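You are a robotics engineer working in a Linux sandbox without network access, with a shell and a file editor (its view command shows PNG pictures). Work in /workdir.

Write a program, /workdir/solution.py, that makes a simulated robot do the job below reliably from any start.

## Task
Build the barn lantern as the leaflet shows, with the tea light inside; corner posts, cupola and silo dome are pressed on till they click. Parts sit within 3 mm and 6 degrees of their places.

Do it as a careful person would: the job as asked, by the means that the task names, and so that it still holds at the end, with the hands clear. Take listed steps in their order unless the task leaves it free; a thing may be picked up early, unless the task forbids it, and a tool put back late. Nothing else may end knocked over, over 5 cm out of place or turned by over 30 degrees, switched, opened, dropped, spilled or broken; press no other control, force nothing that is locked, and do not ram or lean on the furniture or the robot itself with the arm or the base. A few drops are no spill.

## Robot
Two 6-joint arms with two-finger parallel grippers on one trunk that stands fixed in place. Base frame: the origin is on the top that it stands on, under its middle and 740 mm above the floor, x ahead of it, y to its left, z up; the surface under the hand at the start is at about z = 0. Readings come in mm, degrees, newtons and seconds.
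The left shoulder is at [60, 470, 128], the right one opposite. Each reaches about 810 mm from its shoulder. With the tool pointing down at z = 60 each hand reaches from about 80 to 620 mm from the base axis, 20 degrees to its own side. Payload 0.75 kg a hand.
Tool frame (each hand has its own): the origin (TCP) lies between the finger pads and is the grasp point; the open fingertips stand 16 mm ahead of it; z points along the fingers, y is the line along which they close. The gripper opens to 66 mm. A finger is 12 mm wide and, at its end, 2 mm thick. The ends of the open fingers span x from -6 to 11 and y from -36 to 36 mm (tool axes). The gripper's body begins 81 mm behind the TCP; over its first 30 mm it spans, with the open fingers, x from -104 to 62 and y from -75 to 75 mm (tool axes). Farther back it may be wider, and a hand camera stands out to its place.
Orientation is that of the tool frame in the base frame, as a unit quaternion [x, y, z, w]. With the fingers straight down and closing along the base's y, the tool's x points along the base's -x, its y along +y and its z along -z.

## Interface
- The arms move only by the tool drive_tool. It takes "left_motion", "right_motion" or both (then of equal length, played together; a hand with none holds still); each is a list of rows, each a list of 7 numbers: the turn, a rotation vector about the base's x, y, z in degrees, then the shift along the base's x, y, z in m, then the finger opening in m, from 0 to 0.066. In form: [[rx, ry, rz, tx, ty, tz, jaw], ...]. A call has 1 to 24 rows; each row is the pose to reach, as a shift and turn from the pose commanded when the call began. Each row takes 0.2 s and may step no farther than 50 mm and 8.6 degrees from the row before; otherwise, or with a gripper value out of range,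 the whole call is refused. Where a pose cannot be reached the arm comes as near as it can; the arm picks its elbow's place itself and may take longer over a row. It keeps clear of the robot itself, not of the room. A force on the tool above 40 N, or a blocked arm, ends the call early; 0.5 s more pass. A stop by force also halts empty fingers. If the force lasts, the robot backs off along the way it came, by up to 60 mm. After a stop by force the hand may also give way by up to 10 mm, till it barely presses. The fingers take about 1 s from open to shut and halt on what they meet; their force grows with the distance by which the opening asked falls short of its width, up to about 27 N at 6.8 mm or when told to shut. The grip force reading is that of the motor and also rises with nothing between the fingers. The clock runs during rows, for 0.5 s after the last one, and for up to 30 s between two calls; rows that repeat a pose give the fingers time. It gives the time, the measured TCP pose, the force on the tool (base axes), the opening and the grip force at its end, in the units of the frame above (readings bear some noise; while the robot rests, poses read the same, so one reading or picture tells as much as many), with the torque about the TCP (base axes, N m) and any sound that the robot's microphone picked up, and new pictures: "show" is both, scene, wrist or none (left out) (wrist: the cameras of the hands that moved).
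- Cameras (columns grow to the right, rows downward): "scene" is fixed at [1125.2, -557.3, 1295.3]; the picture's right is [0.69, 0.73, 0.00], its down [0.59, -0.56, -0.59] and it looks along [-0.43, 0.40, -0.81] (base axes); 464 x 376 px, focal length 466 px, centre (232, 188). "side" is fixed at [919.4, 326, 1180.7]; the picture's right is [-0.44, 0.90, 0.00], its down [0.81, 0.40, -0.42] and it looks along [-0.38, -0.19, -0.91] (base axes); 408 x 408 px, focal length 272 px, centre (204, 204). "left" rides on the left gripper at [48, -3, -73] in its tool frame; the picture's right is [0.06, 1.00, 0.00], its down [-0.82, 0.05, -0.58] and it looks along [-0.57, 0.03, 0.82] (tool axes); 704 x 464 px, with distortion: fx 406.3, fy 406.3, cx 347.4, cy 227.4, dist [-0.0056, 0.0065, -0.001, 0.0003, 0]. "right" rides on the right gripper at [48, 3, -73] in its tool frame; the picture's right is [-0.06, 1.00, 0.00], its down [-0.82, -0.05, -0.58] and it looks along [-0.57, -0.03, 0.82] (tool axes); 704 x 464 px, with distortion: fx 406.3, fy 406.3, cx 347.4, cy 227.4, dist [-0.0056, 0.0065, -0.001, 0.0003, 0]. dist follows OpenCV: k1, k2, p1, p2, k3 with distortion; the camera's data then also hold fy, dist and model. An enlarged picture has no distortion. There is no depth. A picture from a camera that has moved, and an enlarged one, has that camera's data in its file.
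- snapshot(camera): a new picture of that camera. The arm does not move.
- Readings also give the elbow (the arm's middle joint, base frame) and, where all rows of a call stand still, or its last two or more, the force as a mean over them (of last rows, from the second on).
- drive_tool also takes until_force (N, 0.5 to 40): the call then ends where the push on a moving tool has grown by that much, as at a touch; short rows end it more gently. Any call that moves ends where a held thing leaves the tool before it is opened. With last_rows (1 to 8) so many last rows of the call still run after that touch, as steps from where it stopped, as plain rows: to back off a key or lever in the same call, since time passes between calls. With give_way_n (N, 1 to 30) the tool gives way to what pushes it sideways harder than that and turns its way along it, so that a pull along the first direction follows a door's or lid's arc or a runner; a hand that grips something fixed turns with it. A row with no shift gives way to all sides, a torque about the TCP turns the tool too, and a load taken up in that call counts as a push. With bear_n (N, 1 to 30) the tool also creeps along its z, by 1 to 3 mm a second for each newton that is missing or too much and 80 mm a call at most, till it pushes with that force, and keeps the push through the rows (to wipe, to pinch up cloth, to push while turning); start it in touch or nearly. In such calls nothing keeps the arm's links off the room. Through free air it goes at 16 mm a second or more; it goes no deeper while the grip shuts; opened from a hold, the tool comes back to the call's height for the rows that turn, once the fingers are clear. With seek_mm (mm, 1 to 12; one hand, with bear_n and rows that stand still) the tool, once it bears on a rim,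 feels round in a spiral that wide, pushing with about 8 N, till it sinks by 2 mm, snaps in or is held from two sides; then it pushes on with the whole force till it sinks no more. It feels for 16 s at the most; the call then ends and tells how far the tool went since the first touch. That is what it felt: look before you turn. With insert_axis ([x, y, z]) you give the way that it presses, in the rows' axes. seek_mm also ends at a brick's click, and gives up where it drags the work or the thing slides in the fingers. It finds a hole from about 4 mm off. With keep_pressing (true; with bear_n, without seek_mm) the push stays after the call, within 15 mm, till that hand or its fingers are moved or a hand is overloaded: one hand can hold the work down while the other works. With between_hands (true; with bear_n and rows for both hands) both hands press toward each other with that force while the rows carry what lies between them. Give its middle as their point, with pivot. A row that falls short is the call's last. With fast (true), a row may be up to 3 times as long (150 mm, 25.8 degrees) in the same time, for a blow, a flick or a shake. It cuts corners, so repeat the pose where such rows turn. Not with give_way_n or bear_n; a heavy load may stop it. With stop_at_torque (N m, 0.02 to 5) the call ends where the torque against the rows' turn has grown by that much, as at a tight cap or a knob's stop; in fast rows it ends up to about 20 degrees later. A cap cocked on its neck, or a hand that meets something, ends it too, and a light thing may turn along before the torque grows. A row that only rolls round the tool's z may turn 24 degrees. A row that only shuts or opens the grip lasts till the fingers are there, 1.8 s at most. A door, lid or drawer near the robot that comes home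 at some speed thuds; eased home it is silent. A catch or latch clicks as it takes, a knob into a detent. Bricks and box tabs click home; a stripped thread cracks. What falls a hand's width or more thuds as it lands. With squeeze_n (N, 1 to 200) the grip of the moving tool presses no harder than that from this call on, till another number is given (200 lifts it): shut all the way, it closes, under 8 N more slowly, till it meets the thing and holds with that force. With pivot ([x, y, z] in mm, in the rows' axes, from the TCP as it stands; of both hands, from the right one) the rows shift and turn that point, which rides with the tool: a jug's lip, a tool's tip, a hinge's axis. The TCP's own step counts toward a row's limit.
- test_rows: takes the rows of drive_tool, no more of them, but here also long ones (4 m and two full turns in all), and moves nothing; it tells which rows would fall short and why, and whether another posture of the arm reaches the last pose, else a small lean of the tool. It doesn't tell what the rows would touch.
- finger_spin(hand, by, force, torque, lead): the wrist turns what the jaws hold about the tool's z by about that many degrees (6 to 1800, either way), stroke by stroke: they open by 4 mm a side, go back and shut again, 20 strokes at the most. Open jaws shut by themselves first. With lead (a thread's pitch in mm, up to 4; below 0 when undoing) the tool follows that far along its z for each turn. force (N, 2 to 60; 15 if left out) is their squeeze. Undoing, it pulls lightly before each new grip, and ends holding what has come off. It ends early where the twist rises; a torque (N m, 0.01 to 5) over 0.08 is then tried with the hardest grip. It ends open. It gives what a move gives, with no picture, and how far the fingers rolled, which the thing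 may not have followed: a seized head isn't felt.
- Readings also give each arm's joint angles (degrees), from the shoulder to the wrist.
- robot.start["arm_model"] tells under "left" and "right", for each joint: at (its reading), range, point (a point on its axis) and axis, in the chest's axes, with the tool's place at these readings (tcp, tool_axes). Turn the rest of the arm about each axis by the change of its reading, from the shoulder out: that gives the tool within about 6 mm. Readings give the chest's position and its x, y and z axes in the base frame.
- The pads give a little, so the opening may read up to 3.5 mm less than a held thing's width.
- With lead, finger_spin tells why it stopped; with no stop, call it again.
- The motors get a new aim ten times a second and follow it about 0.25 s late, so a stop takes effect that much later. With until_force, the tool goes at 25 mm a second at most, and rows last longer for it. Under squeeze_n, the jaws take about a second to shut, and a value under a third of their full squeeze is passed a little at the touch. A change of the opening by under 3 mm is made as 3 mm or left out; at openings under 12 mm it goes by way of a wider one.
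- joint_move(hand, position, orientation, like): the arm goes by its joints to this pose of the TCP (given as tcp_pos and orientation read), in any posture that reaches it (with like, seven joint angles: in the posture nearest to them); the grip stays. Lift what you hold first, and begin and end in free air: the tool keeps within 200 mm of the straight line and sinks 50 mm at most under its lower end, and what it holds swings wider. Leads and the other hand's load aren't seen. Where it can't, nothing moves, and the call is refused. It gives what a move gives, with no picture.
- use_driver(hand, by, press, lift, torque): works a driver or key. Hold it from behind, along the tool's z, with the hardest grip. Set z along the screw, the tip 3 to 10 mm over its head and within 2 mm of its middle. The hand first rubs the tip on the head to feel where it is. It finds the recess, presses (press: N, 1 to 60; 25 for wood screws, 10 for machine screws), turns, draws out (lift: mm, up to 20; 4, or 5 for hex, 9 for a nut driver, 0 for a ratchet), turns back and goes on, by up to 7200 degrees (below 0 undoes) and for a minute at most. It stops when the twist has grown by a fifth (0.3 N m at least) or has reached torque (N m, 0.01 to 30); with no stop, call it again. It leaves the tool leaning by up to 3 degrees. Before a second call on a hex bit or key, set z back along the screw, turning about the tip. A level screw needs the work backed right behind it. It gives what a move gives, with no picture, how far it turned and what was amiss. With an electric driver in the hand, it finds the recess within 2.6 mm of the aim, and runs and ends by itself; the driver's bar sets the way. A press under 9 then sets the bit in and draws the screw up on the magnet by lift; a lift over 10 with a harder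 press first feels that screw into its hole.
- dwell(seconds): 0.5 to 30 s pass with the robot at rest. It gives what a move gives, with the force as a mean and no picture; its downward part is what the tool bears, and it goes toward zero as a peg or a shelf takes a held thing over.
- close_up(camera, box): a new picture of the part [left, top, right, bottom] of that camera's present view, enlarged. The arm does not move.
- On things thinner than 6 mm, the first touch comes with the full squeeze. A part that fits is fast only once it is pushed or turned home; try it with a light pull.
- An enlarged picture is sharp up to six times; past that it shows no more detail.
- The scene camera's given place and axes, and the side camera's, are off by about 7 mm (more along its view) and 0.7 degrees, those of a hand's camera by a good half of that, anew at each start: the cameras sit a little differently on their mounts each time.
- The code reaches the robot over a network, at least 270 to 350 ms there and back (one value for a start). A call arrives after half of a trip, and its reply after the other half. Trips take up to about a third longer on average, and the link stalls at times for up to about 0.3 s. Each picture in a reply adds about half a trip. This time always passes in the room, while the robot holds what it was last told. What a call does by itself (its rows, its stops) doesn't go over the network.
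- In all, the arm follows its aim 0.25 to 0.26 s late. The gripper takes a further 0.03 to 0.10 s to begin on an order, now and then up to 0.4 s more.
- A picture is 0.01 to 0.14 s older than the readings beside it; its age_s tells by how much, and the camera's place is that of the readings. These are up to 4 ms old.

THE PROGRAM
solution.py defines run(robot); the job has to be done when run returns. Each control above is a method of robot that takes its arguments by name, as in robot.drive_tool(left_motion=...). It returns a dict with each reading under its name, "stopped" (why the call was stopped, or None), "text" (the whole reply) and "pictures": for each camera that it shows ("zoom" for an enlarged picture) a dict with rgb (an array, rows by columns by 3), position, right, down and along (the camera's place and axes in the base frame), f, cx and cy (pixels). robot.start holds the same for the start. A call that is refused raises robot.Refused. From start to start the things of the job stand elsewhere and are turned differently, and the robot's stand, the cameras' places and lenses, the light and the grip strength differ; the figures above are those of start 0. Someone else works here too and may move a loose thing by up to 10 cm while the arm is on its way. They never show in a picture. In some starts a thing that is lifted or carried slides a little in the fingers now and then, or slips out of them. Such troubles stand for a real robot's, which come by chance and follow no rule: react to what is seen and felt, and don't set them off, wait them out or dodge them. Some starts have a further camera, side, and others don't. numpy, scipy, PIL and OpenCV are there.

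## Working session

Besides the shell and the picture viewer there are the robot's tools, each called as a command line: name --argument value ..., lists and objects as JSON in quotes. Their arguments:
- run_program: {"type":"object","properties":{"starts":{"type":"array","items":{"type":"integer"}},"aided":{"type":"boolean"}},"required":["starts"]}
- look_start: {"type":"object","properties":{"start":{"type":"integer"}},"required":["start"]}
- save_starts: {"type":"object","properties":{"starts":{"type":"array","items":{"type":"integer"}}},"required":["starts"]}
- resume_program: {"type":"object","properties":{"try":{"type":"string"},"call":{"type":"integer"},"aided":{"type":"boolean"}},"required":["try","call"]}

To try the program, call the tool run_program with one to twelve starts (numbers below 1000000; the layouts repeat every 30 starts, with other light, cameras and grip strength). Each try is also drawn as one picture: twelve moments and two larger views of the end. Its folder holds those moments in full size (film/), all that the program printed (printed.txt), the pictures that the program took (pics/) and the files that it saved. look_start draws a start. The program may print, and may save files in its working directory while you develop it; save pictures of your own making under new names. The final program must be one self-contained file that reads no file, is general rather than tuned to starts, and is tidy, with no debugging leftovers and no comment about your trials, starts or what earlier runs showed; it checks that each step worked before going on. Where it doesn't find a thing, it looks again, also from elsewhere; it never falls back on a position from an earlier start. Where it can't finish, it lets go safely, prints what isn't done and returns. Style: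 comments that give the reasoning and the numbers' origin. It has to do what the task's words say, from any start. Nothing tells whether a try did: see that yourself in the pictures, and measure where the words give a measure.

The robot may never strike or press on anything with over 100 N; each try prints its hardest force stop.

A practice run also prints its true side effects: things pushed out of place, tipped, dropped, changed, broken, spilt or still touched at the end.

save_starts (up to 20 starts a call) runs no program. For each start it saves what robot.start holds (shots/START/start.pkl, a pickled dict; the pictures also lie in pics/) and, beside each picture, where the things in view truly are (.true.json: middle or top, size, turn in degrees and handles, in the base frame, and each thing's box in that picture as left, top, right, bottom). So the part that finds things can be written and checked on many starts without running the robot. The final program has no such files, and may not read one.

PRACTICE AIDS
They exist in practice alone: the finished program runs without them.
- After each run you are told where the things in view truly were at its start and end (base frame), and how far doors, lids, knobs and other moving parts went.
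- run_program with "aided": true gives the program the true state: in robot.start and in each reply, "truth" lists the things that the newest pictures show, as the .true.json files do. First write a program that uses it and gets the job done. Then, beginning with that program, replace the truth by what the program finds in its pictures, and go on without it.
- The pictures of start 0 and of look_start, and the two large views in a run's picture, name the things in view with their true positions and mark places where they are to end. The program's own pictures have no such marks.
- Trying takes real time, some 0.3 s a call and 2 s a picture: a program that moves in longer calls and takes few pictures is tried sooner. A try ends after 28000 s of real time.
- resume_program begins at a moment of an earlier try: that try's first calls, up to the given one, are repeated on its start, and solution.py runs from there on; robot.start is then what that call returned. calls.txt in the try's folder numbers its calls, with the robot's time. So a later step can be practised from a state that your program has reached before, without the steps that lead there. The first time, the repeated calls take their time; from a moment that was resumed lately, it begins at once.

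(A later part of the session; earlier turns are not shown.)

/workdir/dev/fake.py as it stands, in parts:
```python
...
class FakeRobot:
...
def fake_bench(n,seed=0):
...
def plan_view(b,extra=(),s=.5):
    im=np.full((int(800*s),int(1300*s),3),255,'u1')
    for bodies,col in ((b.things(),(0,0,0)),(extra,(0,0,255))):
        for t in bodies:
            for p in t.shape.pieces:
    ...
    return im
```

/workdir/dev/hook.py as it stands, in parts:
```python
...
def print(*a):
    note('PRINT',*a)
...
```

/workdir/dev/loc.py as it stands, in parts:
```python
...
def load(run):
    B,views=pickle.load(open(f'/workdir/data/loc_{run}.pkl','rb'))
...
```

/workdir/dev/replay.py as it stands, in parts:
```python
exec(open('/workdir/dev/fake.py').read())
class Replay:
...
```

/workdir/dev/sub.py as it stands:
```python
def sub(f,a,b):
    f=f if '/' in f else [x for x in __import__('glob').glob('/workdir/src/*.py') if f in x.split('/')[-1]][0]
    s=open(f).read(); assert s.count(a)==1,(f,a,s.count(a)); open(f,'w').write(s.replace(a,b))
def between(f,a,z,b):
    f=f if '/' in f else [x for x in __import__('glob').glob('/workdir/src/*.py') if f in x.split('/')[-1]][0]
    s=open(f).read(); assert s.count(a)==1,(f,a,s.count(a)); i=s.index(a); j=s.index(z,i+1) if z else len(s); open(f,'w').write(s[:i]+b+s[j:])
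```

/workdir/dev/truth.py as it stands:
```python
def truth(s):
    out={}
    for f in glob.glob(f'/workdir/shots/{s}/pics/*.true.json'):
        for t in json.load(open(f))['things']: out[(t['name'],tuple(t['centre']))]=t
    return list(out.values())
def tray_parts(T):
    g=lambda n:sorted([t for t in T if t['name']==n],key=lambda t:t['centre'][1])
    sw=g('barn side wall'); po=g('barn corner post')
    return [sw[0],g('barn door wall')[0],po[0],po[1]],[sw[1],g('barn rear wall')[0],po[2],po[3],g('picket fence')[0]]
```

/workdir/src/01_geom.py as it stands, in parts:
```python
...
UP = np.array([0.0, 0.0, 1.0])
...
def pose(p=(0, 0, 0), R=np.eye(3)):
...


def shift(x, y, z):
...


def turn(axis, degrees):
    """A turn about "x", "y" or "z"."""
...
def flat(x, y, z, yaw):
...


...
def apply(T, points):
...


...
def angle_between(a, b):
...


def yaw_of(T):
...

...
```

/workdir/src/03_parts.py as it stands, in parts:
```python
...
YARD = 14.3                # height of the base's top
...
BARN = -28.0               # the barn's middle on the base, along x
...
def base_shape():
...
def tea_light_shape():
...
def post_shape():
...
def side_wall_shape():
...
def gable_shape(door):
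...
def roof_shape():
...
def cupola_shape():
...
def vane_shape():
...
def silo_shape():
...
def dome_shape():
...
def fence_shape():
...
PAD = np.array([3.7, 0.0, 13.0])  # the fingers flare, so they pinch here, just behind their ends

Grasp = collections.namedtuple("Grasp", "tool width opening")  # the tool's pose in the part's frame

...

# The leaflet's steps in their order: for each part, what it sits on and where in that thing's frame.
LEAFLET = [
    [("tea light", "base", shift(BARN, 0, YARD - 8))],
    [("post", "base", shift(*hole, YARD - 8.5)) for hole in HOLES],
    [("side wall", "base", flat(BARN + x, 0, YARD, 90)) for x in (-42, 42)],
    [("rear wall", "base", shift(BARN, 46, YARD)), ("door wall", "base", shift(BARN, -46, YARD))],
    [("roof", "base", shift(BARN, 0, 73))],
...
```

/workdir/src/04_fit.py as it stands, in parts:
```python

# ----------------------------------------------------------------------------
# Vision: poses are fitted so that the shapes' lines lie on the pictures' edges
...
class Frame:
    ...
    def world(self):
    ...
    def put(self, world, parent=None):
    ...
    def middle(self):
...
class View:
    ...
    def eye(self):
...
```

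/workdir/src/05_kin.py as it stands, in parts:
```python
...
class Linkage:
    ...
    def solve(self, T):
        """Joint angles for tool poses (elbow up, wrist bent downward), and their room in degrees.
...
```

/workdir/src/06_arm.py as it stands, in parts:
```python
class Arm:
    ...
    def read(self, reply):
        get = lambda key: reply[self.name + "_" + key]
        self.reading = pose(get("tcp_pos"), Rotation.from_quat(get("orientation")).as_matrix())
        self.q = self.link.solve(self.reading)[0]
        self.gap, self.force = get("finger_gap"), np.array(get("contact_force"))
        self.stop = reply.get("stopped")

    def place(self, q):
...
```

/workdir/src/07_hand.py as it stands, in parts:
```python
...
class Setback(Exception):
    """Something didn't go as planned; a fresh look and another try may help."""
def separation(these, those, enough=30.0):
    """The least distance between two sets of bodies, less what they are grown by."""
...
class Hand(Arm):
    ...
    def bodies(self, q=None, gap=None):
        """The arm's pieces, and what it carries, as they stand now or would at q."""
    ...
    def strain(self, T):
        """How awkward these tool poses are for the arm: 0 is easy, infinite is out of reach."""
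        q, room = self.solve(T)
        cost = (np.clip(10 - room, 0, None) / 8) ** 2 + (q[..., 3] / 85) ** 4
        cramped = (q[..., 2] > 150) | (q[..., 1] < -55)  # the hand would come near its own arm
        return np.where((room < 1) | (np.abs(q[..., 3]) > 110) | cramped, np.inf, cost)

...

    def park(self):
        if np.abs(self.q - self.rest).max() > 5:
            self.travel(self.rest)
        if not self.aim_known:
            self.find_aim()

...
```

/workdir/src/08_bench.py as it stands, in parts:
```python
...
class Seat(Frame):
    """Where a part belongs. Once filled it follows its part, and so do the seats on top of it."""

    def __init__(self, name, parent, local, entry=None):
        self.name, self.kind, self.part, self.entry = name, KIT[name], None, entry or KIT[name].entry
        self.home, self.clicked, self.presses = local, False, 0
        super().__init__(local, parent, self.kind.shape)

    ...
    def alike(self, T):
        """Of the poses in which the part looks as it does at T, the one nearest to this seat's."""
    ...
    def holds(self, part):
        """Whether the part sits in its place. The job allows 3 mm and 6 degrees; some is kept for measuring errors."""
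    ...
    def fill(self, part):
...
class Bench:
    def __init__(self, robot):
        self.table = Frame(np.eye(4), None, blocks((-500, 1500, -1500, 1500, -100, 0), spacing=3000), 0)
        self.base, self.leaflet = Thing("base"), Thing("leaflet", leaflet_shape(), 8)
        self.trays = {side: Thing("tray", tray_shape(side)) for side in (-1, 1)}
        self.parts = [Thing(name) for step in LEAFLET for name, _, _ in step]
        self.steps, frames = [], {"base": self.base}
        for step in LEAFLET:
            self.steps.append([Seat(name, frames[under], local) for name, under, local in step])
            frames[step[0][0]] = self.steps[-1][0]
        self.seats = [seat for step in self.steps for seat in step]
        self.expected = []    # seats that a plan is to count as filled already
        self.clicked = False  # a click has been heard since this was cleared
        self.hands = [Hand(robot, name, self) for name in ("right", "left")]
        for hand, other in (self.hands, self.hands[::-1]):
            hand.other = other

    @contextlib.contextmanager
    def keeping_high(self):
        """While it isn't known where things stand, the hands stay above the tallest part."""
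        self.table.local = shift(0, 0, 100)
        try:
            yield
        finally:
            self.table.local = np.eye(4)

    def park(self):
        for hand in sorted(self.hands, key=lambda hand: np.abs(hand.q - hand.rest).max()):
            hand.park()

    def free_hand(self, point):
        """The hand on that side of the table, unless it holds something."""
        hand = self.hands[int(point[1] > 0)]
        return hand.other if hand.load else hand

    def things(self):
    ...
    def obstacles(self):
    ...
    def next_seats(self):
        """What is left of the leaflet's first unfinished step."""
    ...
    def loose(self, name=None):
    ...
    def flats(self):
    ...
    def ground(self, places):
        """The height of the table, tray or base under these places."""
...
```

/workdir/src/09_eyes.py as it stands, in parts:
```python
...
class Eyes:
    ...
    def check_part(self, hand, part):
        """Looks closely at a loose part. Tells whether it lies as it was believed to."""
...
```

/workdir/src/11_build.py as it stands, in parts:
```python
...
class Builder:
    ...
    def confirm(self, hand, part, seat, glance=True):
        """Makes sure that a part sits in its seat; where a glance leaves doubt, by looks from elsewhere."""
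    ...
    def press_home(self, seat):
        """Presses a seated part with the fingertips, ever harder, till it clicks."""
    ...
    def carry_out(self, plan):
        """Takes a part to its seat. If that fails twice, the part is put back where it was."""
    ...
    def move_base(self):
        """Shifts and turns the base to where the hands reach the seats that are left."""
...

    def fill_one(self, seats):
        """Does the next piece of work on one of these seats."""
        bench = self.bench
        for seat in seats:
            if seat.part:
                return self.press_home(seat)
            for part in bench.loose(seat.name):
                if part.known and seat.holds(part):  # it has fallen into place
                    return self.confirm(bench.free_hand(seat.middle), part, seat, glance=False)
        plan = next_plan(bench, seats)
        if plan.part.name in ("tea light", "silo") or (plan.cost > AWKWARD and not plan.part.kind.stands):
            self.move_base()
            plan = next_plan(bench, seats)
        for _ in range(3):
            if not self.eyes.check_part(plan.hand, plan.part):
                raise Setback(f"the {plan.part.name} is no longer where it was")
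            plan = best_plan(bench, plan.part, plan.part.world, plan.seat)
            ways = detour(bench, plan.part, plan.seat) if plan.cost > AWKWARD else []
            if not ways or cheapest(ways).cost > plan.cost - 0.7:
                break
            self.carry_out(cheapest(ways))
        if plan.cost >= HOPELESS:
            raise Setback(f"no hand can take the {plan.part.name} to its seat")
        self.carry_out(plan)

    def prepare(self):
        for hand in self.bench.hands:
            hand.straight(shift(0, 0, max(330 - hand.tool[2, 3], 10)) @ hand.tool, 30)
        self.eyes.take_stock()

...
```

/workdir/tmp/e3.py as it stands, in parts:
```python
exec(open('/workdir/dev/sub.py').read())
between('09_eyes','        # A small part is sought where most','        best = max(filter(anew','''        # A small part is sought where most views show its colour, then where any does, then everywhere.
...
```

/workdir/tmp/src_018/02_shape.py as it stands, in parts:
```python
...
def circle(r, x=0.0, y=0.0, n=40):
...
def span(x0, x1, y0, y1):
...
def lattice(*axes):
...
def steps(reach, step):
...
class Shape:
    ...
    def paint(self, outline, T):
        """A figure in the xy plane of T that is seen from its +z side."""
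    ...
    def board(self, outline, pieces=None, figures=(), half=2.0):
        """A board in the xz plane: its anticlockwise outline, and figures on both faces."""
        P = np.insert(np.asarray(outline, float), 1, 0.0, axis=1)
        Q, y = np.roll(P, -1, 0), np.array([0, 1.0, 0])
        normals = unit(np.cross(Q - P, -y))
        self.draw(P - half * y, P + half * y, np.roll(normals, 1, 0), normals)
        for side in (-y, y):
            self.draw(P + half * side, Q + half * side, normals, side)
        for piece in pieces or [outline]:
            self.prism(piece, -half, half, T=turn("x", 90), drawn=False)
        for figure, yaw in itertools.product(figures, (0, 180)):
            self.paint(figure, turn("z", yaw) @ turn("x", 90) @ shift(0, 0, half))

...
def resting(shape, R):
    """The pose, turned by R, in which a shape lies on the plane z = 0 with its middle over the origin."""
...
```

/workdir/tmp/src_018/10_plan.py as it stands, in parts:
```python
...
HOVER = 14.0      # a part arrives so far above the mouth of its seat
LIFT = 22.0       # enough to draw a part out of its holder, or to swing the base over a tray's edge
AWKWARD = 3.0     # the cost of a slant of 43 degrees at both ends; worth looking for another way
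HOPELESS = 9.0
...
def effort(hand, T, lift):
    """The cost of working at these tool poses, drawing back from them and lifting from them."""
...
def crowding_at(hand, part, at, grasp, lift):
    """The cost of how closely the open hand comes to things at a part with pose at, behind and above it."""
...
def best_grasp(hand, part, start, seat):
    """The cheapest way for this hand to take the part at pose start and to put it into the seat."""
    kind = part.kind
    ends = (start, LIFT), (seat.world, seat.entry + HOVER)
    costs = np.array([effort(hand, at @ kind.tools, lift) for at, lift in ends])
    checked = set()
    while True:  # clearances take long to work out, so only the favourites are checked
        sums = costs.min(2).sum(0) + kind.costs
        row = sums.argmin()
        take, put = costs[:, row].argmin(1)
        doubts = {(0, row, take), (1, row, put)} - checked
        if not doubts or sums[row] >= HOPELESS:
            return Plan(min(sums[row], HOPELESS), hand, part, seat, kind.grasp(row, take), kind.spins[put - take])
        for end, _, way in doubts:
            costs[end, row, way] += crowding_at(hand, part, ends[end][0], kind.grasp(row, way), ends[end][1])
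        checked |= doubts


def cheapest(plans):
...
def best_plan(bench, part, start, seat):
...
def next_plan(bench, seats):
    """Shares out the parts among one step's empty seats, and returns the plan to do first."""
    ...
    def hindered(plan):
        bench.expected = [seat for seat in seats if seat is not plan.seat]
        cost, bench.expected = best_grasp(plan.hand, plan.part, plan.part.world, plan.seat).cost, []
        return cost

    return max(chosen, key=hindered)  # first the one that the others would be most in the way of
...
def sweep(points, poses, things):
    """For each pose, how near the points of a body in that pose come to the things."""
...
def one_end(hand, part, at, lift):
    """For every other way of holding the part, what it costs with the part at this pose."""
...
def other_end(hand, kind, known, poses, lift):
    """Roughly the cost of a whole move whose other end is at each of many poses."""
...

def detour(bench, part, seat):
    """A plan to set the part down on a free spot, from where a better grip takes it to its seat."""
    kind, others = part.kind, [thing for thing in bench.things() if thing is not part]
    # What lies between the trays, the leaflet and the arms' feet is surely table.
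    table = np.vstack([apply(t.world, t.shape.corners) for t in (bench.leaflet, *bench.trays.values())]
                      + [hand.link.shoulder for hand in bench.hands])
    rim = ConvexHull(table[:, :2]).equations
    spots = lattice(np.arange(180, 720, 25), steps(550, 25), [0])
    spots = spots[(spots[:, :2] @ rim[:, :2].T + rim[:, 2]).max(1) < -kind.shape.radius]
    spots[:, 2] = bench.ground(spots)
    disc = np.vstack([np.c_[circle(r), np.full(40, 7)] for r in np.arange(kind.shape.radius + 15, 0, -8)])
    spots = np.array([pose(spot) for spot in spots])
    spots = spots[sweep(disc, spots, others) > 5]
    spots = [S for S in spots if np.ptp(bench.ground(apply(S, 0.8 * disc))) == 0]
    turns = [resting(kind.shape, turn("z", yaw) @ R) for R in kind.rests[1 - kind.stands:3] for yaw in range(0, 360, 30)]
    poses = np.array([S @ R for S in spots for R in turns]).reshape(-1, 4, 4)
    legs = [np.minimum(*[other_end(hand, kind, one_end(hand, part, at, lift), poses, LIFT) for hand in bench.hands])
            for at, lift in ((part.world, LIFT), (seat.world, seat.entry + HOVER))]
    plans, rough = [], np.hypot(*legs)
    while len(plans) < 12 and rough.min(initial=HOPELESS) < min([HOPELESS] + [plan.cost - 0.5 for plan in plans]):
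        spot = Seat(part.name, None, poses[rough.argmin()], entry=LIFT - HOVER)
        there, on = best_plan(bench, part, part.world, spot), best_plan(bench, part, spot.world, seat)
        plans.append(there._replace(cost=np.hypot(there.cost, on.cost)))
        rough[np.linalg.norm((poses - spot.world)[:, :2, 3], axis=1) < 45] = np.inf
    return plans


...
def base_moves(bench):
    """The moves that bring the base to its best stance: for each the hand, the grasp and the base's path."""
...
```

```bash
cd /workdir && cat > tmp/e4.py <<'EOF'
exec(open('/workdir/dev/sub.py').read())
sub('07_hand','''        return np.where((room < 1) | (np.abs(q[..., 3]) > 110) | cramped, np.inf, cost)''','''        behind = np.abs(q[..., 0]) > 88                  # there the robot's trunk stands
        return np.where((room < 1) | (np.abs(q[..., 3]) > 110) | cramped | behind, np.inf, cost)''')
sub('06_arm','''        self.stop = reply.get("stopped")
''','''        self.stop = reply.get("stopped") or next((reply[key] for key in reply if "out of reach" in key), None)
''')
sub('02_shape','''        for figure, yaw in itertools.product(figures, (0, 180)):
            self.paint(figure, turn("z", yaw) @ turn("x", 90) @ shift(0, 0, half))''','''        for figure, side in itertools.product(figures, (-1, 1)):
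            self.paint(figure * (1, side), turn("x", 90 * side) @ shift(0, 0, half))''')
between('03_parts','Grasp = collections','# The leaflet\'s steps','''# A place on a part where the fingers can pinch it: the turn of their closing line from its y, its width
# there, a cost, and how much farther than usual the fingers reach past it. Deep is better, as parts may slide.
Pinch = collections.namedtuple("Pinch", "at yaw width cost depth", defaults=(0, 0))
Grasp = collections.namedtuple("Grasp", "tool width opening")  # the tool's pose in the part's frame


class Kind:
    """One sort of part: its shape, how it is pinched, how it may lie and how it goes into its seat.

    ways: in so many turns about its upright it fits alike. entry: how deep it goes in.
    falls: the turns from upright in which it can come to rest. hue: a strong colour at its middle.
    clicks: for a part that is pressed on, the height at which the fingertips press it and their gap.
    """
    ROUND = 24

    def __init__(self, shape, ways, entry, pinches, falls, stands=True, clicks=None, hue=None):
        self.shape, self.ways, self.entry = shape, ways, entry
        self.stands, self.clicks, self.hue = stands, clicks, hue
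        self.rests = [np.eye(4)] + [turn(axis, degrees) for axis, degrees in falls]
        self.spins = np.array([turn("z", 360 * i / ways) for i in range(ways)])
        # One row for each way of holding it; the poses in a row differ by turns that leave the part alike.
        rows = [(flat(*at, yaw + flip) @ turn("y", 180 - slant) @ pose(depth * UP - PAD), width, cost, slant)
                for at, yaw, width, cost, depth in pinches for flip in (0, 180)[:1 + ways % 2] for slant in steps(115, 5)]
        tools, self.widths, self.costs, self.slants = map(np.array, zip(*rows))
        self.tools = self.spins @ tools[:, None]

    def grasp(self, row, way):
        return Grasp(self.tools[row, way], self.widths[row], min(1.1 * self.widths[row] + 14, 66))


def board_kind(shape, entry, deep, shallow, aside):
    pinches = [Pinch((0, 0, deep), 0, 4)] + [Pinch((x, 0, shallow), 0, 4, 0.5 + abs(x) / 40) for x in (0, -aside, aside)]
    return Kind(shape, 2, entry, pinches, [("x", 90)], stands=False)


KIT = {
    # The base is pinched by the rims between its recesses and its edge.
    "base": Kind(base_shape(), 1, 0, [Pinch((62, 55.9, 12.5), 0, 24.3), Pinch((90.9, 22, 12.5), 90, 14.3),
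                                      Pinch((BARN, 43.9, 12.5), 0, 48.3), Pinch((BARN, -43.9, 12.5), 0, 48.3)], []),
    "tea light": Kind(tea_light_shape(), Kind.ROUND, 8,
                      [Pinch((0, 0, 13.5), 0, 38), Pinch((0, 0, 15.5), 0, 38, 0.4), Pinch((0, 0, 24.5), 0, 8.8, 1.5)],
                      [("y", 90), ("y", 133)], hue=38),
    "post": Kind(post_shape(), 4, 8.5, [Pinch((0, 0, 56), 0, 14), Pinch((0, 0, 62), 0, 14, 0.5)], [("y", 89)],
                 stands=False, clicks=(72.5, 0)),
    "side wall": board_kind(side_wall_shape(), 64, 50, 57, 15),
    "rear wall": board_kind(gable_shape(span(-19, 19, 10, 48)), 64, 91, 81, 20),
    "door wall": board_kind(gable_shape(span(-19.5, 19.5, 0, 45.5)), 64, 91, 81, 20),
    "roof": Kind(roof_shape(), 2, 12,
                 [Pinch((0, 0, 51), 90, 24), Pinch((0, 0, 54), 90, 24, 0.6), Pinch((0, 0, 54.5), 0, 24, 0.7)],
                 [("x", 90), ("y", 123), ("y", 135)]),
    "cupola": Kind(cupola_shape(), Kind.ROUND, 8.5, [Pinch((0, 0, 14.5), 0, 28, 0, 4), Pinch((0, 0, 13.5), 0, 28, 0.4)],
                   [("y", 78), ("y", 124)], clicks=(21.5, 14)),
    # The fish is pinched by its flanks, or from nose to tail; when it lies, a little above its middle plane.
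    "vane": Kind(vane_shape(), 1, 12.5,
                 [Pinch((3, 0, 21), 0, 4), Pinch((0, 0, 23), 0, 4, 0.3), Pinch((0, 0, 21.5), 90, 44.5, 1, 8),
                  Pinch((0, 0, 5.5), 90, 10, 1), *[Pinch((0, y, 21.5), 90, 44.5, 1.2) for y in (-3.7, 3.7)]],
                 [("x", 98), ("x", -98)], hue=207),
    "silo": Kind(silo_shape(), Kind.ROUND, 8, [Pinch((0, 0, 76), 0, 42), Pinch((0, 0, 62), 0, 42, 0.3, 6)], [("y", 90)]),
    "dome": Kind(dome_shape(), Kind.ROUND, 7, [Pinch((0, 0, z), 0, 44.4, (z - 5.5) / 5) for z in (5.5, 7, 8.5)],
                 [("y", 180)], clicks=(22.3, 14)),
    "fence": board_kind(fence_shape(), 8, 24, 31, 12),
}

''')
EOF
python3 tmp/e4.py
cat > dev/lie.py <<'EOF'
# lie.py NAME K layouts... : plans for the part lying at random places
exec(open('/workdir/dev/fake.py').read())
tilt=lambda T:angle_between(T[:3,2],-UP)
def upto(n,name):
    f=f'/workdir/data/stance_{n}.pkl'
    if not os.path.exists(f):
        b=fake_bench(n); M=base_moves(b)
        if M: b.base.local=M[-1][2][-1].copy(); b.base.local[2,3]=0
        pickle.dump([(t.local,t.known) for t in (b.base,b.leaflet,*b.trays.values(),*b.parts)],open(f,'wb'))
    b=Bench(FakeRobot(n))
    for h in b.hands: h.q=h.rest.copy(); h.frame.local=h.tool
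    for t,(T,k) in zip((b.base,b.leaflet,*b.trays.values(),*b.parts),pickle.load(open(f,'rb'))): t.local,t.known=T,k
    for s,p in zip(b.seats,b.parts):
        if s.name==name: return b,s,p
        p.put(s.world,s.parent); s.part=p
def pin(p): return '%.0f'%p.grasp.width
if not os.environ.get('LIB'):
  name,K=sys.argv[1],int(sys.argv[2])
  for n in map(int,sys.argv[3:]):
    b,s,part=upto(n,name); rng=np.random.default_rng(n); home=part.middle if part.known else np.array([300,280,0]); part.known=True
    for k in range(K):
        while 1:
            c=home+(s.middle-home)*rng.uniform()*(k%2)+rng.normal(0,20,3); c[2]=b.ground(c[None])[0]
            part.local=pose(c)@resting(part.shape,turn('z',rng.uniform(0,360))@part.kind.rests[rng.integers(1,len(part.kind.rests))])
            if separation([part],[t for t in b.things() if t is not part and t not in b.flats()])>10 and separation([part],b.flats())>-.5 and np.ptp(b.ground(apply(part.world,part.shape.corners)))==0: break
        t0=time.time(); out=[]; p=best_plan(b,part,part.world,s)
        for _ in range(3):
            D=detour(b,part,s) if p.cost>AWKWARD else []
            if not D or cheapest(D).cost+.7>p.cost: break
            d=cheapest(D); out.append('(%.1f via %s%.1f w%s %.0f>%.0f)'%(p.cost,d.hand.name[0],d.cost,pin(d),tilt(part.world@d.grasp.tool),tilt(d.seat.world@d.spin@d.grasp.tool))); part.local=d.seat.world; p=best_plan(b,part,part.world,s)
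        print(n,c.round(),*out,'%s%.1f w%s %.0f>%.0f'%(p.hand.name[0],p.cost,pin(p),tilt(part.world@p.grasp.tool),tilt(s.world@p.spin@p.grasp.tool)) if p.cost<HOPELESS else 'HOPELESS','%.0fs'%(time.time()-t0),flush=True)
EOF
export OMP_NUM_THREADS=1; (python3 dev/lie.py vane 4 6 4 0 > tmp/c1.txt 2>&1 &); timeout 500 python3 dev/lie.py vane 4 16 1 3; cat tmp/c1.txt
```

```text
16 [313. 358.   0.] HOPELESS 1s
16 [389. 141.  14.] HOPELESS 1s
16 [311. 396.   0.] (9.0 via l5.8 w10 2>2) l5.7 w44 43>55 4s
16 [308. 345.   0.] (9.0 via l5.9 w44 2>2) l5.7 w44 43>55 4s
1 [384. 104.   0.] HOPELESS 2s
1 [363.  25.  14.] HOPELESS 1s
1 [343.  83.   0.] HOPELESS 1s
1 [384.  13.  14.] HOPELESS 1s
3 [214. 317.   0.] HOPELESS 1s
3 [305. 141.   0.] HOPELESS 2s
3 [259. 296.   0.] HOPELESS 7s
3 [344. 101.  14.] HOPELESS 1s
6 [342.  33.   0.] HOPELESS 2s
6 [371.  54.   0.] (8.4 via l6.2 w10 18>18) l5.6 w44 48>50 14s
6 [338.  47.   0.] HOPELESS 2s
6 [348.  30.   0.] HOPELESS 1s
4 [356.  77.   0.] HOPELESS 1s
4 [363.  94.   0.] HOPELESS 1s
4 [365. 109.   0.] HOPELESS 1s
4 [436.  67.  14.] l6.3 w44 38>60 6s
```

```bash
cd /workdir && cat > tmp/t2.py <<'EOF'
import os; os.environ['LIB']='1'
exec(open('/workdir/dev/lie.py').read())
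b,s,part=upto(1,'vane'); k=part.kind
for yaw in (0,90):
  part.local=pose((384,104,0))@resting(part.shape,turn('z',yaw)@k.rests[1])
  print(apply(part.world,[(0,0,0),(0,0,21.5),(0,3.7,21.5),(0,0,5.5)])[:,2])
  for h in b.hands:
    for at,lift in ((part.world,LIFT),(s.world,s.entry+HOVER)):
        c=one_end(h,part,at,lift)[:,0]; print(h.name,[(i//94,int(k.slants[i]),round(c[i],1)) for p in range(6) for i in np.argsort(c[94*p:94*p+94])[:1]+94*p if c[i]<9])
        print('   s50',[(i//94,int(k.slants[i]),round(c[i],1)) for i in range(4*94,6*94) if abs(k.slants[i])==50 and c[i]<9])
EOF
python3 tmp/t2.py | sed 's/np.float64//g; s/np.int64//g'
```

```text
[6.76 3.77 7.43 6.  ]
right []
   s50 []
right [((0), 10, (0.2)), ((1), 10, (0.5)), ((2), 10, (1.1)), ((4), 10, (1.3)), ((5), 10, (1.3))]
   s50 [(4, 50, (3.4)), (5, 50, (3.4))]
left [((3), -100, (1.1)), ((5), 100, (1.2))]
   s50 []
left [((0), 40, (1.5)), ((1), 40, (1.8))]
   s50 []
[6.76 3.77 7.43 6.  ]
right []
   s50 []
right [((0), 10, (0.2)), ((1), 10, (0.5)), ((2), 10, (1.1)), ((4), 10, (1.3)), ((5), 10, (1.3))]
   s50 [(4, 50, (3.4)), (5, 50, (3.4))]
left [((3), -90, (1.2))]
   s50 []
left [((0), 40, (1.5)), ((1), 40, (1.8))]
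   s50 []
```

```bash
cd /workdir && cat > tmp/e5.py <<'EOF'
exec(open('/workdir/dev/sub.py').read())
sub('03_parts','steps(115, 5)','steps(140, 5)')
between('10_plan','def detour(bench','# -----------------------------------------------------------------------','''def free_spots(bench, part):
    """Level spots with room for the part. What lies between the trays, the leaflet and the arms is surely table."""
    radius = part.shape.radius
    table = np.vstack([apply(t.world, t.shape.corners) for t in (bench.leaflet, *bench.trays.values())]
                      + [hand.link.shoulder for hand in bench.hands])
    rim = ConvexHull(table[:, :2]).equations
    spots = lattice(np.arange(180, 720, 25), steps(550, 25), [0])
    spots = spots[(spots[:, :2] @ rim[:, :2].T + rim[:, 2]).max(1) < -radius]
    spots[:, 2] = bench.ground(spots)
    disc = np.vstack([np.c_[circle(r), np.full(40, 7)] for r in np.arange(radius + 15, 0, -8)])
    spots = np.array([pose(spot) for spot in spots])
    spots = spots[sweep(disc, spots, [thing for thing in bench.things() if thing is not part]) > 5]
    return [S for S in spots if np.ptp(bench.ground(apply(S, 0.8 * disc))) == 0]


def detours(bench, part, seat, stops=2):
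    """Plans to set the part down on a free spot, from where a better grip takes it on to its seat."""
    kind, stop_at = part.kind, lambda i: Seat(part.name, None, poses[i], entry=LIFT - HOVER)
    turns = [resting(kind.shape, turn("z", yaw) @ R) for R in kind.rests[1 - kind.stands:3] for yaw in range(0, 360, 30)]
    poses = np.array([S @ R for S in free_spots(bench, part) for R in turns]).reshape(-1, 4, 4)
    legs = [np.minimum(*[other_end(hand, kind, one_end(hand, part, at, lift), poses, LIFT) for hand in bench.hands])
            for at, lift in ((part.world, LIFT), (seat.world, seat.entry + HOVER))]
    plans, rough = [], np.hypot(*legs)
    while len(plans) < 12 and rough.min(initial=HOPELESS) < min([HOPELESS] + [plan.cost - 0.5 for plan in plans]):
        spot = stop_at(rough.argmin())
        there, on = best_plan(bench, part, part.world, spot), best_plan(bench, part, spot.world, seat)
        plans.append(there._replace(cost=np.hypot(there.cost, on.cost)))
        rough[np.linalg.norm((poses - spot.world)[:, :2, 3], axis=1) < 45] = np.inf
    plans = [plan for plan in plans if plan.cost < HOPELESS]
    # Where one stop won't do, the best last stop in each turn is aimed at in place of the seat.
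    order = np.argsort(legs[1])
    for i in order[np.sort(np.unique(order % len(turns), return_index=True)[1])]:
        if not plans and stops > 1 and legs[1][i] < AWKWARD + 1:
            plans = detours(bench, part, stop_at(i), stops - 1)
    return plans


''')
sub('11_build','ways = detour(','ways = detours(')
for f in 'lie','sim': sub(f'/workdir/dev/{f}.py','detour(','detours(')
EOF
python3 tmp/e5.py; export OMP_NUM_THREADS=1; (python3 dev/lie.py vane 4 6 4 0 > tmp/c1.txt 2>&1 &); timeout 500 python3 dev/lie.py vane 4 16 1 3; cat tmp/c1.txt
```

```text
16 [313. 358.   0.] (9.0 via l5.6 w10 2>2) (9.0 via l5.7 w44 43>55) l0.5 w4 15>15 10s
16 [389. 141.  14.] (9.0 via l5.7 w10 12>12) (9.0 via l5.7 w44 43>55) l0.5 w4 15>15 9s
16 [311. 396.   0.] (9.0 via l5.8 w10 2>2) l5.7 w44 43>55 4s
16 [308. 345.   0.] (9.0 via l5.9 w44 2>2) l5.7 w44 43>55 4s
1 [384. 104.   0.] HOPELESS 19s
1 [363.  25.  14.] HOPELESS 14s
1 [343.  83.   0.] HOPELESS 3s
1 [384.  13.  14.] HOPELESS 15s
3 [214. 317.   0.] (9.0 via l5.9 w44 18>18) (9.0 via l5.6 w44 43>55) l0.5 w4 15>15 5s
3 [305. 141.   0.] (9.0 via l7.0 w10 8>8) (9.0 via l6.3 w44 38>60) l0.5 w4 15>15 7s
3 [259. 296.   0.] (9.0 via l5.8 w44 2>2) (9.0 via l5.6 w44 38>60) l0.5 w4 15>15 12s
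3 [344. 101.  14.] (9.0 via l6.2 w10 12>12) (9.0 via l5.6 w44 43>55) l0.5 w4 15>15 6s
6 [342.  33.   0.] HOPELESS 20s
6 [371.  54.   0.] (8.4 via l6.2 w10 18>18) l5.6 w44 48>50 15s
6 [338.  47.   0.] (9.0 via l6.8 w10 22>22) l5.6 w44 48>50 16s
6 [348.  30.   0.] HOPELESS 14s
4 [356.  77.   0.] HOPELESS 12s
4 [363.  94.   0.] HOPELESS 12s
4 [365. 109.   0.] HOPELESS 12s
4 [436.  67.  14.] l6.3 w44 38>60 6s
13>13) l5.7 w44 43>55 5s
0 [356.  91.  14.] HOPELESS 3s
0 [220. 266.   0.] HOPELESS 2s
0 [293. 243.   0.] (9.0 via l6.2 w44 23>23) l5.7 w44 43>55 8s
```

```bash
cd /workdir && cat > tmp/e6.py <<'EOF'
exec(open('/workdir/dev/sub.py').read())
sub('08_bench','''    def park(self):
        for hand in sorted''','''    @contextlib.contextmanager
    def expecting(self, seats):
        """For so long, plans count these seats as filled already."""
        before, self.expected = self.expected, self.expected + [seat for seat in seats if not seat.part]
        try:
            yield
        finally:
            self.expected = before

    def park(self):
        for hand in sorted''')
sub('08_bench','''        self.expected = []    # seats that a plan is to count as filled already
''','''        self.expected = []
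''')
sub('08_bench','''    def __init__(self, name, parent, local, entry=None):
        self.name, self.kind, self.part, self.entry = name, KIT[name], None, entry or KIT[name].entry
        self.home, self.clicked, self.presses = local, False, 0
''','''    def __init__(self, name, parent, local, earlier=(), entry=None):
        self.name, self.kind, self.part, self.entry = name, KIT[name], None, entry or KIT[name].entry
        self.earlier = earlier  # the seats of the leaflet's steps before this one's
        self.home, self.clicked, self.presses = local, False, 0
''')
sub('08_bench','''        self.steps, frames = [], {"base": self.base}
        for step in LEAFLET:
            self.steps.append([Seat(name, frames[under], local) for name, under, local in step])
            frames[step[0][0]] = self.steps[-1][0]
        self.seats = [seat for step in self.steps for seat in step]
''','''        self.steps, self.seats, frames = [], [], {"base": self.base}
        for step in LEAFLET:
            self.steps.append([Seat(name, frames[under], local, self.seats) for name, under, local in step])
            self.seats = self.seats + self.steps[-1]
            frames[self.seats[-1].name] = self.seats[-1]
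''')
sub('10_plan','''        for end, _, way in doubts:
            costs[end, row, way] += crowding_at(hand, part, ends[end][0], kind.grasp(row, way), ends[end][1])
''','''        with hand.bench.expecting(seat.earlier):
            for end, _, way in doubts:
                costs[end, row, way] += crowding_at(hand, part, ends[end][0], kind.grasp(row, way), ends[end][1])
''')
sub('10_plan','''        bench.expected = [seat for seat in seats if seat is not plan.seat]
        cost, bench.expected = best_grasp(plan.hand, plan.part, plan.part.world, plan.seat).cost, []
        return cost
''','''        with bench.expecting(seat for seat in seats if seat is not plan.seat):
            return best_grasp(plan.hand, plan.part, plan.part.world, plan.seat).cost
''')
sub('10_plan','''    spots[:, 2] = bench.ground(spots)
    disc''','''    spots[:, 2] = bench.ground(spots)
    spots = spots[spots[:, 2] < YARD]
    disc''')
sub('10_plan','''def free_spots(''','''def hemmed_in(bench, part, seat):
    """Whether the part will be much harder to take once the lantern has been built up to its seat."""
    least = lambda: min(one_end(hand, part, part.world, LIFT).min() for hand in bench.hands)
    now = least()
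    with bench.expecting(seat.earlier):
        return least() > now + 1.5


def free_spots(''')
between('11_build','    def fill_one(self','    def prepare','''    def bring_to_hand(self, plan):
        """Sets the part down elsewhere for as long as that eases its way to the seat. Returns the plan for that way."""
        bench, part, seat = self.bench, plan.part, plan.seat
        for stop in range(4):
            if not self.eyes.check_part(bench.free_hand(part.middle) if plan.cost > AWKWARD else plan.hand, part):
                raise Setback(f"the {part.name} is no longer where it was")
            plan = best_plan(bench, part, part.world, seat)
            ways = detours(bench, part, seat) if plan.cost > AWKWARD and stop < 3 else []
            if not ways or cheapest(ways).cost > plan.cost - 0.7:
                return plan
            self.carry_out(cheapest(ways))

    def make_room(self):
        """Moves the base to a good stance, and then takes away the parts that the lantern would hem in there."""
        bench = self.bench
        self.move_base()
        for seat in bench.seats:
            for part in bench.loose(seat.name):
                if part.known and part.kind.stands and hemmed_in(bench, part, seat):
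                    self.bring_to_hand(best_plan(bench, part, part.world, seat))

    def fill_one(self, seats):
        """Does the next piece of work on one of these seats."""
        bench = self.bench
        for seat in seats:
            if seat.part:
                return self.press_home(seat)
            for part in bench.loose(seat.name):
                if part.known and seat.holds(part):  # it has fallen into place
                    return self.confirm(bench.free_hand(seat.middle), part, seat, glance=False)
        plan = next_plan(bench, seats)
        if plan.part.name in ("tea light", "silo") or (plan.cost > AWKWARD and not plan.part.kind.stands):
            self.make_room()
            plan = next_plan(bench, seats)
        plan = self.bring_to_hand(plan)
        if plan.cost >= HOPELESS:
            raise Setback(f"no hand can take the {plan.part.name} to its seat")
        self.carry_out(plan)

''')
EOF
python3 tmp/e6.py
cat > dev/sim.py <<'EOF'
# offline planner: the Builder's own fill_one with moves replaced by teleports
exec(open('/workdir/dev/fake.py').read())
tilt=lambda T:angle_between(T[:3,2],-UP)
def carry(s,p):
    d='%s:%s%.1f/w%.0f/%.0f>%.0f'%(p.part.name[:4],p.hand.name[0],p.cost,p.grasp.width,tilt(p.part.world@p.grasp.tool),tilt(p.seat.world@p.spin@p.grasp.tool))
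    p.part.put(p.seat.world)
    if p.seat.parent: p.seat.clicked=bool(p.seat.kind.clicks); p.seat.fill(p.part); out.extend([d]*int(p.cost>float(os.environ.get('TH',3))))
    else: out.append('(%s%s)'%('EARLY '*(p.part.name!=s.bench.next_seats()[0].name),d))
def mb(s):
    b=s.bench; M=base_moves(b)
    if M: b.base.local=M[-1][2][-1].copy(); b.base.local[2,3]=0; out.append('[%s->%.0f,%.0f,%.0f]'%(''.join(m[0].name[0].upper() if m[2][0,2,3] else m[0].name[0] for m in M),*b.base.local[:2,3],yaw_of(b.base.local)))
Builder.carry_out=carry; Builder.move_base=mb; Eyes.gauge=Eyes.inspect=lambda *a:True
for n in map(int,sys.argv[1:]):
    B=Builder.__new__(Builder); B.bench=b=fake_bench(n%100,n//100); B.eyes=Eyes.__new__(Eyes); B.eyes.bench=b; t0=time.time(); out=[]
    while seats:=b.next_seats():
        try: B.fill_one(seats)
        except (Setback,ValueError) as e:
            out.append('FAIL %s'%e); p=b.loose(seats[0].name)[0]; p.put(seats[0].world); seats[0].clicked=True; seats[0].fill(p)
    print(n,' '.join(out),'%.0fs'%(time.time()-t0),flush=True)
EOF
export OMP_NUM_THREADS=1; (python3 dev/sim.py 0 1 2 3 4 5 6 7 8 9 106 206 > tmp/c1.txt 2>&1 &); timeout 570 python3 dev/sim.py 10 11 12 13 14 15 16 17 18 19 116 216; cat tmp/c1.txt
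```

```text
10 [lr->408,46,80] FAIL expected a matrix (2-D array), got a 1 array 38s
11 [r->397,26,83] (cupo:l2.6/w28/3>2) 46s
12 [l->364,-3,97] FAIL expected a matrix (2-D array), got a 1 array 38s
13 [LL->429,32,9] (tea :l2.8/w38/30>50) (cupo:l3.0/w28/2>3) FAIL no hand can take the fence to its seat 63s
14 [rr->439,-7,1] (cupo:l2.6/w28/13>12) FAIL no hand can take the fence to its seat 52s
15 [L->417,151,-26] tea :r5.4/w9/40>40 [l->397,71,4] side:l5.6/w4/45>45 cupo:l3.1/w28/29>50 [l->417,121,49] 82s
16 [ll->402,73,83] (cupo:l3.0/w28/2>3) cupo:l3.0/w28/28>50 (vane:l5.6/w10/1>2) (vane:l5.7/w44/43>55) silo:l3.9/w42/35>55 68s
17 [r->385,20,74] (cupo:l3.0/w28/2>3) 53s
18 [L->359,77,94] (cupo:l3.2/w28/8>7) cupo:l3.1/w28/33>45 58s
19 [lL->400,38,92] FAIL no hand can take the side wall to its seat (cupo:l2.6/w28/7>8) 68s
0 [rr->388,26,79] cupo:l3.3/w28/33>45 61s
1 [l->393,-41,94] (cupo:l2.6/w28/2>2) (vane:l2.4/w4/20>20) dome:l3.5/w44/30>35 65s
2 [l->407,69,77] (cupo:l2.8/w28/2>3) 65s
3 [l->354,22,98] 49s
4 [rr->424,-1,66] (vane:l2.7/w4/10>10) 54s
5 [l->374,46,80] (cupo:l2.6/w28/2>3) 59s
6 [r->370,-81,-19] cupo:l3.1/w28/22>55 FAIL no hand can take the vane to its seat (silo:l4.2/w42/50>50) (dome:l3.5/w44/47>30) fenc:r4.2/w4/35>35 98s
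7 [l->420,-20,93] (vane:l2.5/w44/5>5) 47s
  0.] (9.0 via l6.2 w44 23>23) l5.7 w44 43>55 7s
```

```bash
cd /workdir && sleep 120; tail -n 4 tmp/c1.txt; python3 - <<'EOF'
exec(open('/workdir/dev/sub.py').read())
sub('/workdir/dev/sim.py',"        try: B.fill_one(seats)","        pickle.dump(b,open(f'/workdir/tmp/sim_{n}_{seats[0].name[:4].strip()}{len(seats)}.pkl','wb'))\n        try: B.fill_one(seats)")
sub('/workdir/dev/sim.py',"; t0=time.time(); out=[]","; t0=time.time(); out=[]\n    for h in b.hands: h.robot=h.camera=None")
sub('/workdir/dev/sim.py',"for n in map(int,sys.argv[1:]):","def ld(n,w):\n    b=pickle.load(open(f'/workdir/tmp/sim_{n}_{w}.pkl','rb'))\n    for p in b.parts+b.seats+[b.base]: p.kind=KIT[p.name]; p.shape=p.kind.shape\n    return b\nfor n in map(int,sys.argv[1:]):")
EOF
export OMP_NUM_THREADS=1; timeout 400 python3 dev/sim.py 13 14 19 6
```

```text
7 [l->420,-20,93] (vane:l2.5/w44/5>5) 47s
8 [L->376,100,88] FAIL no hand can take the tea light to its seat (cupo:l2.7/w28/1>2) 97s
9 [r->360,5,82] 46s
106 [r->370,-81,-19] (cupo:l2.6/w28/3>2) (vane:r7.7/w10/9>8) vane:r5.5/w44/48>50 (silo:l4.2/w42/50>50) dome:l6.9/w44/48>50 fenc:r4.2/w4/35>35 101s
13 [LL->429,32,9] (tea :l2.8/w38/30>50) (cupo:l3.0/w28/2>3) FAIL no hand can take the fence to its seat 66s
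14 [rr->439,-7,1] (cupo:l2.6/w28/13>12) FAIL no hand can take the fence to its seat 56s
19 [lL->400,38,92] FAIL no hand can take the side wall to its seat (cupo:l2.6/w28/7>8) 73s
6 [r->370,-81,-19] cupo:l3.1/w28/22>55 FAIL no hand can take the vane to its seat (silo:l4.2/w42/50>50) (dome:l3.5/w44/47>30) fenc:r4.2/w4/35>35 116s
```

```bash
cd /workdir && cat > tmp/t3.py <<'EOF'
exec(open('/workdir/dev/sim.py').read())
ims=[]
for n,w in (13,'fenc1'),(14,'fenc1'),(19,'side1'),(6,'vane1'):
    b=ld(n,w); s=b.next_seats()[0]; p=b.loose(s.name)[0]
    print(n,w,[(h.name,[(round(float(c.min()),1),int(p.kind.slants[c[:,0].argmin()])) for c in (one_end(h,p,p.world,LIFT),one_end(h,p,s.world,s.entry+HOVER))]) for h in b.hands])
    ims.append(plan_view(b,[s,p]))
cv2.imwrite('tmp/pv.png',np.vstack([np.hstack(ims[:2]),np.hstack(ims[2:])]))
EOF
OMP_NUM_THREADS=1 python3 tmp/t3.py
```

```text
13 fenc1 [('right', [(9.0, -140), (9.0, -140)]), ('left', [(0.0, 0), (9.0, -140)])]
14 fenc1 [('right', [(9.0, -140), (9.0, -140)]), ('left', [(0.0, 0), (9.0, -140)])]
19 side1 [('right', [(1.0, -30), (9.0, -140)]), ('left', [(9.0, -140), (0.8, 30)])]
6 vane1 [('right', [(9.0, -140), (0.2, 0)]), ('left', [(2.4, 90), (1.1, -30)])]
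```

View /workdir/tmp/pv.png

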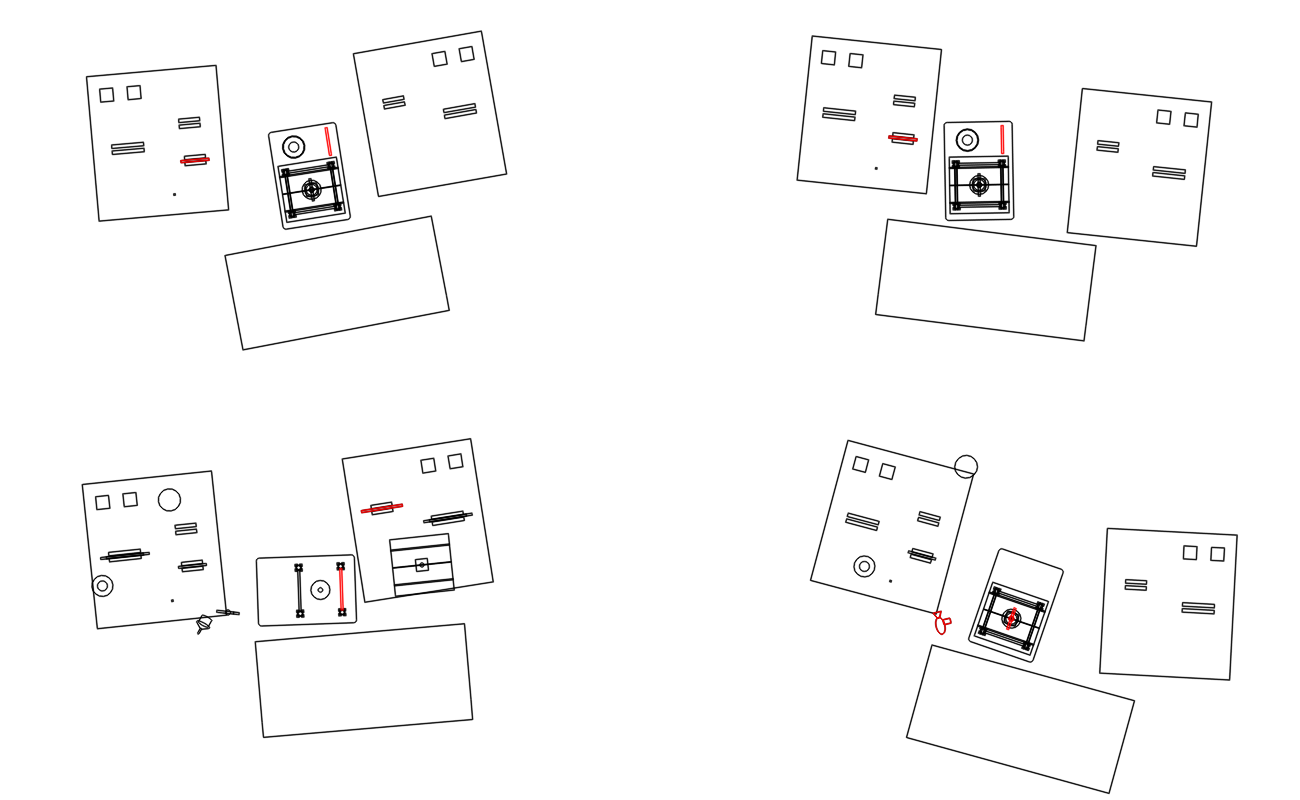

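```bash
cd /workdir && cat > tmp/t4.py <<'EOF'
exec(open('/workdir/dev/sim.py').read())
_o=outlook
def outlook(b,st):
    t=time.time(); c=_o(b,st); i=np.abs(st-b.base.world).sum((1,2)).argmin(); S=lambda i:'(%.0f %.0f %.0f)'%(*st[i,:2,3],yaw_of(st[i]))
    print(' n',len(st),'%.0fs'%(time.time()-t),'here',S(i),c[:,i].round())
    for i in np.argsort(c.sum(0))[:2]: print('   best',S(i),c[:,i].round())
    for k in range(min(4,len(c))): i=(c[k]+.05*c.sum(0)).argmin(); print('   for',k,S(i),c[:,i].round())
    return c
for n,w in (19,'tea1'),(19,'side1'),(13,'tea1'),(14,'tea1'):
    b=ld(n,w); print(n,w); t=time.time(); base_moves(b); print(time.time()-t)
EOF
OMP_NUM_THREADS=1 python3 tmp/t4.py
```

```text
19 tea1
 n 1628 15s here (560 88 -13) [  5. 162.  81.  81.   8.   8.   3.   4.  10.  81.]
   best (400 38 92) [4. 1. 6. 2. 2. 6. 1. 0. 0. 6.]
   best (400 48 92) [4. 1. 9. 3. 5. 5. 1. 0. 0. 6.]
   for 0 (400 38 92) [4. 1. 6. 2. 2. 6. 1. 0. 0. 6.]
   for 1 (400 38 92) [4. 1. 6. 2. 2. 6. 1. 0. 0. 6.]
   for 2 (420 48 107) [ 4.  6.  4. 34.  5.  6.  1.  0.  0.  6.]
   for 3 (400 38 92) [4. 1. 6. 2. 2. 6. 1. 0. 0. 6.]
27.261797666549683
19 side1
 n 721 6s here (400 38 92) [6. 2. 2. 6. 1. 0. 0. 6.]
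   best (400 38 92) [6. 2. 2. 6. 1. 0. 0. 6.]
   best (400 48 92) [9. 3. 5. 5. 1. 0. 0. 6.]
   for 0 (420 48 107) [ 4. 34.  5.  6.  1.  0.  0.  6.]
   for 1 (400 38 92) [6. 2. 2. 6. 1. 0. 0. 6.]
   for 2 (400 38 92) [6. 2. 2. 6. 1. 0. 0. 6.]
   for 3 (400 48 92) [9. 3. 5. 5. 1. 0. 0. 6.]
11.075255870819092
13 tea1
 n 1829 16s here (569 92 174) [  9. 165.  92.  94.  19.  14.  28.   0.   3.   6.]
   best (389 52 99) [ 4.  2. 10.  6.  4.  5.  7.  0.  3.  6.]
   best (429 32 9) [ 4.  2.  5.  0.  2.  5.  3.  0.  3. 81.]
   for 0 (389 52 99) [ 4.  2. 10.  6.  4.  5.  7.  0.  3.  6.]
   for 1 (389 52 99) [ 4.  2. 10.  6.  4.  5.  7.  0.  3.  6.]
   for 2 (429 32 9) [ 4.  2.  5.  0.  2.  5.  3.  0.  3. 81.]
   for 3 (429 32 9) [ 4.  2.  5.  0.  2.  5.  3.  0.  3. 81.]
28.860848426818848
14 tea1
 n 2130 17s here (559 -57 -164) [  2. 116. 162.  94.  16.  19.  34.   4.   5.  81.]
   best (439 -27 -14) [ 0.  1.  3.  0.  0.  5.  3.  2.  3. 81.]
   best (439 -7 -14) [ 0.  1.  3.  0.  0.  6.  3.  1.  3. 81.]
   for 0 (439 -27 -14) [ 0.  1.  3.  0.  0.  5.  3.  2.  3. 81.]
   for 1 (439 -27 -14) [ 0.  1.  3.  0.  0.  5.  3.  2.  3. 81.]
   for 2 (439 -7 1) [ 0.  1.  2.  0.  0.  6.  6.  0.  3. 81.]
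   for 3 (439 -7 -14) [ 0.  1.  3.  0.  0.  6.  3.  1.  3. 81.]
29.038302421569824
```

```bash
cd /workdir && cat > tmp/t5.py <<'EOF'
exec(open('/workdir/dev/sim.py').read())
b=ld(19,'side1'); s=b.next_seats()[0]; p=b.loose(s.name)[0]; k=p.kind
for h in b.hands:
  for at,lift in ((p.world,LIFT),(s.world,s.entry+HOVER)):
    c=effort(h,at@k.tools,lift); print(h.name,at[:3,3].round())
    for i in np.argsort(c.ravel())[:40:8]:
        r,w=divmod(i,2)
        if c[r,w]<9:
            T=at@k.tools[r,w]; q=h.solve(T)[0]
            print('  ',r//57,k.slants[r],c[r,w].round(1),crowding_at(h,p,at,k.grasp(r,w),lift),q.round(),[(getattr(t,'name','t'),j,round(separation([x],[t]))) for t in b.obstacles() for j,x in enumerate(h.bodies(q,18)) if separation([x],[t])<8 and t is not p])
_o=outlook
def outlook(b,st):
    c=_o(b,st); S=lambda i:'(%.0f %.0f %.0f)'%(*st[i,:2,3],yaw_of(st[i]))
    for i in np.argsort(c.sum(0)+5*c[-1])[:6]: print('   best',S(i),c[:,i].round())
    return c
base_moves(ld(14,'tea1'))
EOF
OMP_NUM_THREADS=1 python3 tmp/t5.py
```

```text
right [ 564. -113.    8.]
   3 -30 0.7 0.18431696575148773 [ 24.  52.  41.  29.  80. 102.] []
   1 -35 1.0 0.18431696575149917 [ 24.  52.  42.  35.  77. 100.] []
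   2 -40 1.4 0.1843169657515171 [24. 53. 44. 40. 75. 97.] []
   0 -25 1.7 0.1843169657514862 [ 27.  56.  33.  24.  83. 107.] []
   0 -45 1.7 5.315705635732886 [21. 52. 50. 46. 73. 90.] [('door wall', 2, -1)]
right [402. -32.  14.]
   3 0 0.0 inf [  53.   42.   53.    0.   85. -129.] [('leaflet', 3, -12), ('leaflet', 4, -2)]
   0 10 0.1 inf [55. 40. 59. -8. 75. 54.] [('leaflet', 3, -11), ('leaflet', 4, 6)]
   2 -15 0.2 inf [  56.   38.   61.  -13.   72. -123.] [('leaflet', 3, -10)]
   2 -20 0.3 inf [  57.   36.   66.  -18.   67. -119.] [('leaflet', 3, -8)]
   3 25 0.5 inf [ 58.  35.  69. -23.  63.  64.] [('leaflet', 3, -8)]
left [ 564. -113.    8.]
   3 -70 5.7 inf [-38.  69.  30. -70.  43. -99.] [('t', 2, -9)]
left [402. -32.  14.]
   2 30 0.7 0.6248847419873886 [-66.  45.  52.  29.  73. -74.] [('post', 0, 6), ('post', 1, 6)]
   0 35 1.0 0.18387384936603132 [-66.  46.  54.  35.  69. -78.] []
   2 -40 1.4 inf [-67.  46.  56.  40.  67.  99.] [('leaflet', 2, -25), ('leaflet', 3, 7)]
   0 -25 1.6 inf [-64.  48.  47.  23.  75. 110.] [('leaflet', 2, -7)]
   0 -45 1.8 inf [-70.  45.  62.  48.  65.  91.] [('leaflet', 2, -53), ('leaflet', 3, -8), ('post', 0, 5), ('post', 1, 5)]
   best (419 -27 91) [ 0.  1. 81.  3.  0.  5.  6.  0.  3.  6.]
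   best (419 -47 91) [ 0.  3. 81.  3.  0.  4.  5.  0.  3.  6.]
   best (419 -37 91) [ 0.  3. 81.  3.  0.  4.  5.  0.  3.  6.]
   best (439 -37 91) [ 0.  3. 81.  3.  0.  5.  6.  0.  3.  6.]
   best (419 -27 76) [ 0.  6. 81.  2.  0.  4.  5.  0.  3.  6.]
   best (439 -47 91) [ 0.  3. 81.  4.  0.  5.  6.  0.  3.  6.]
```

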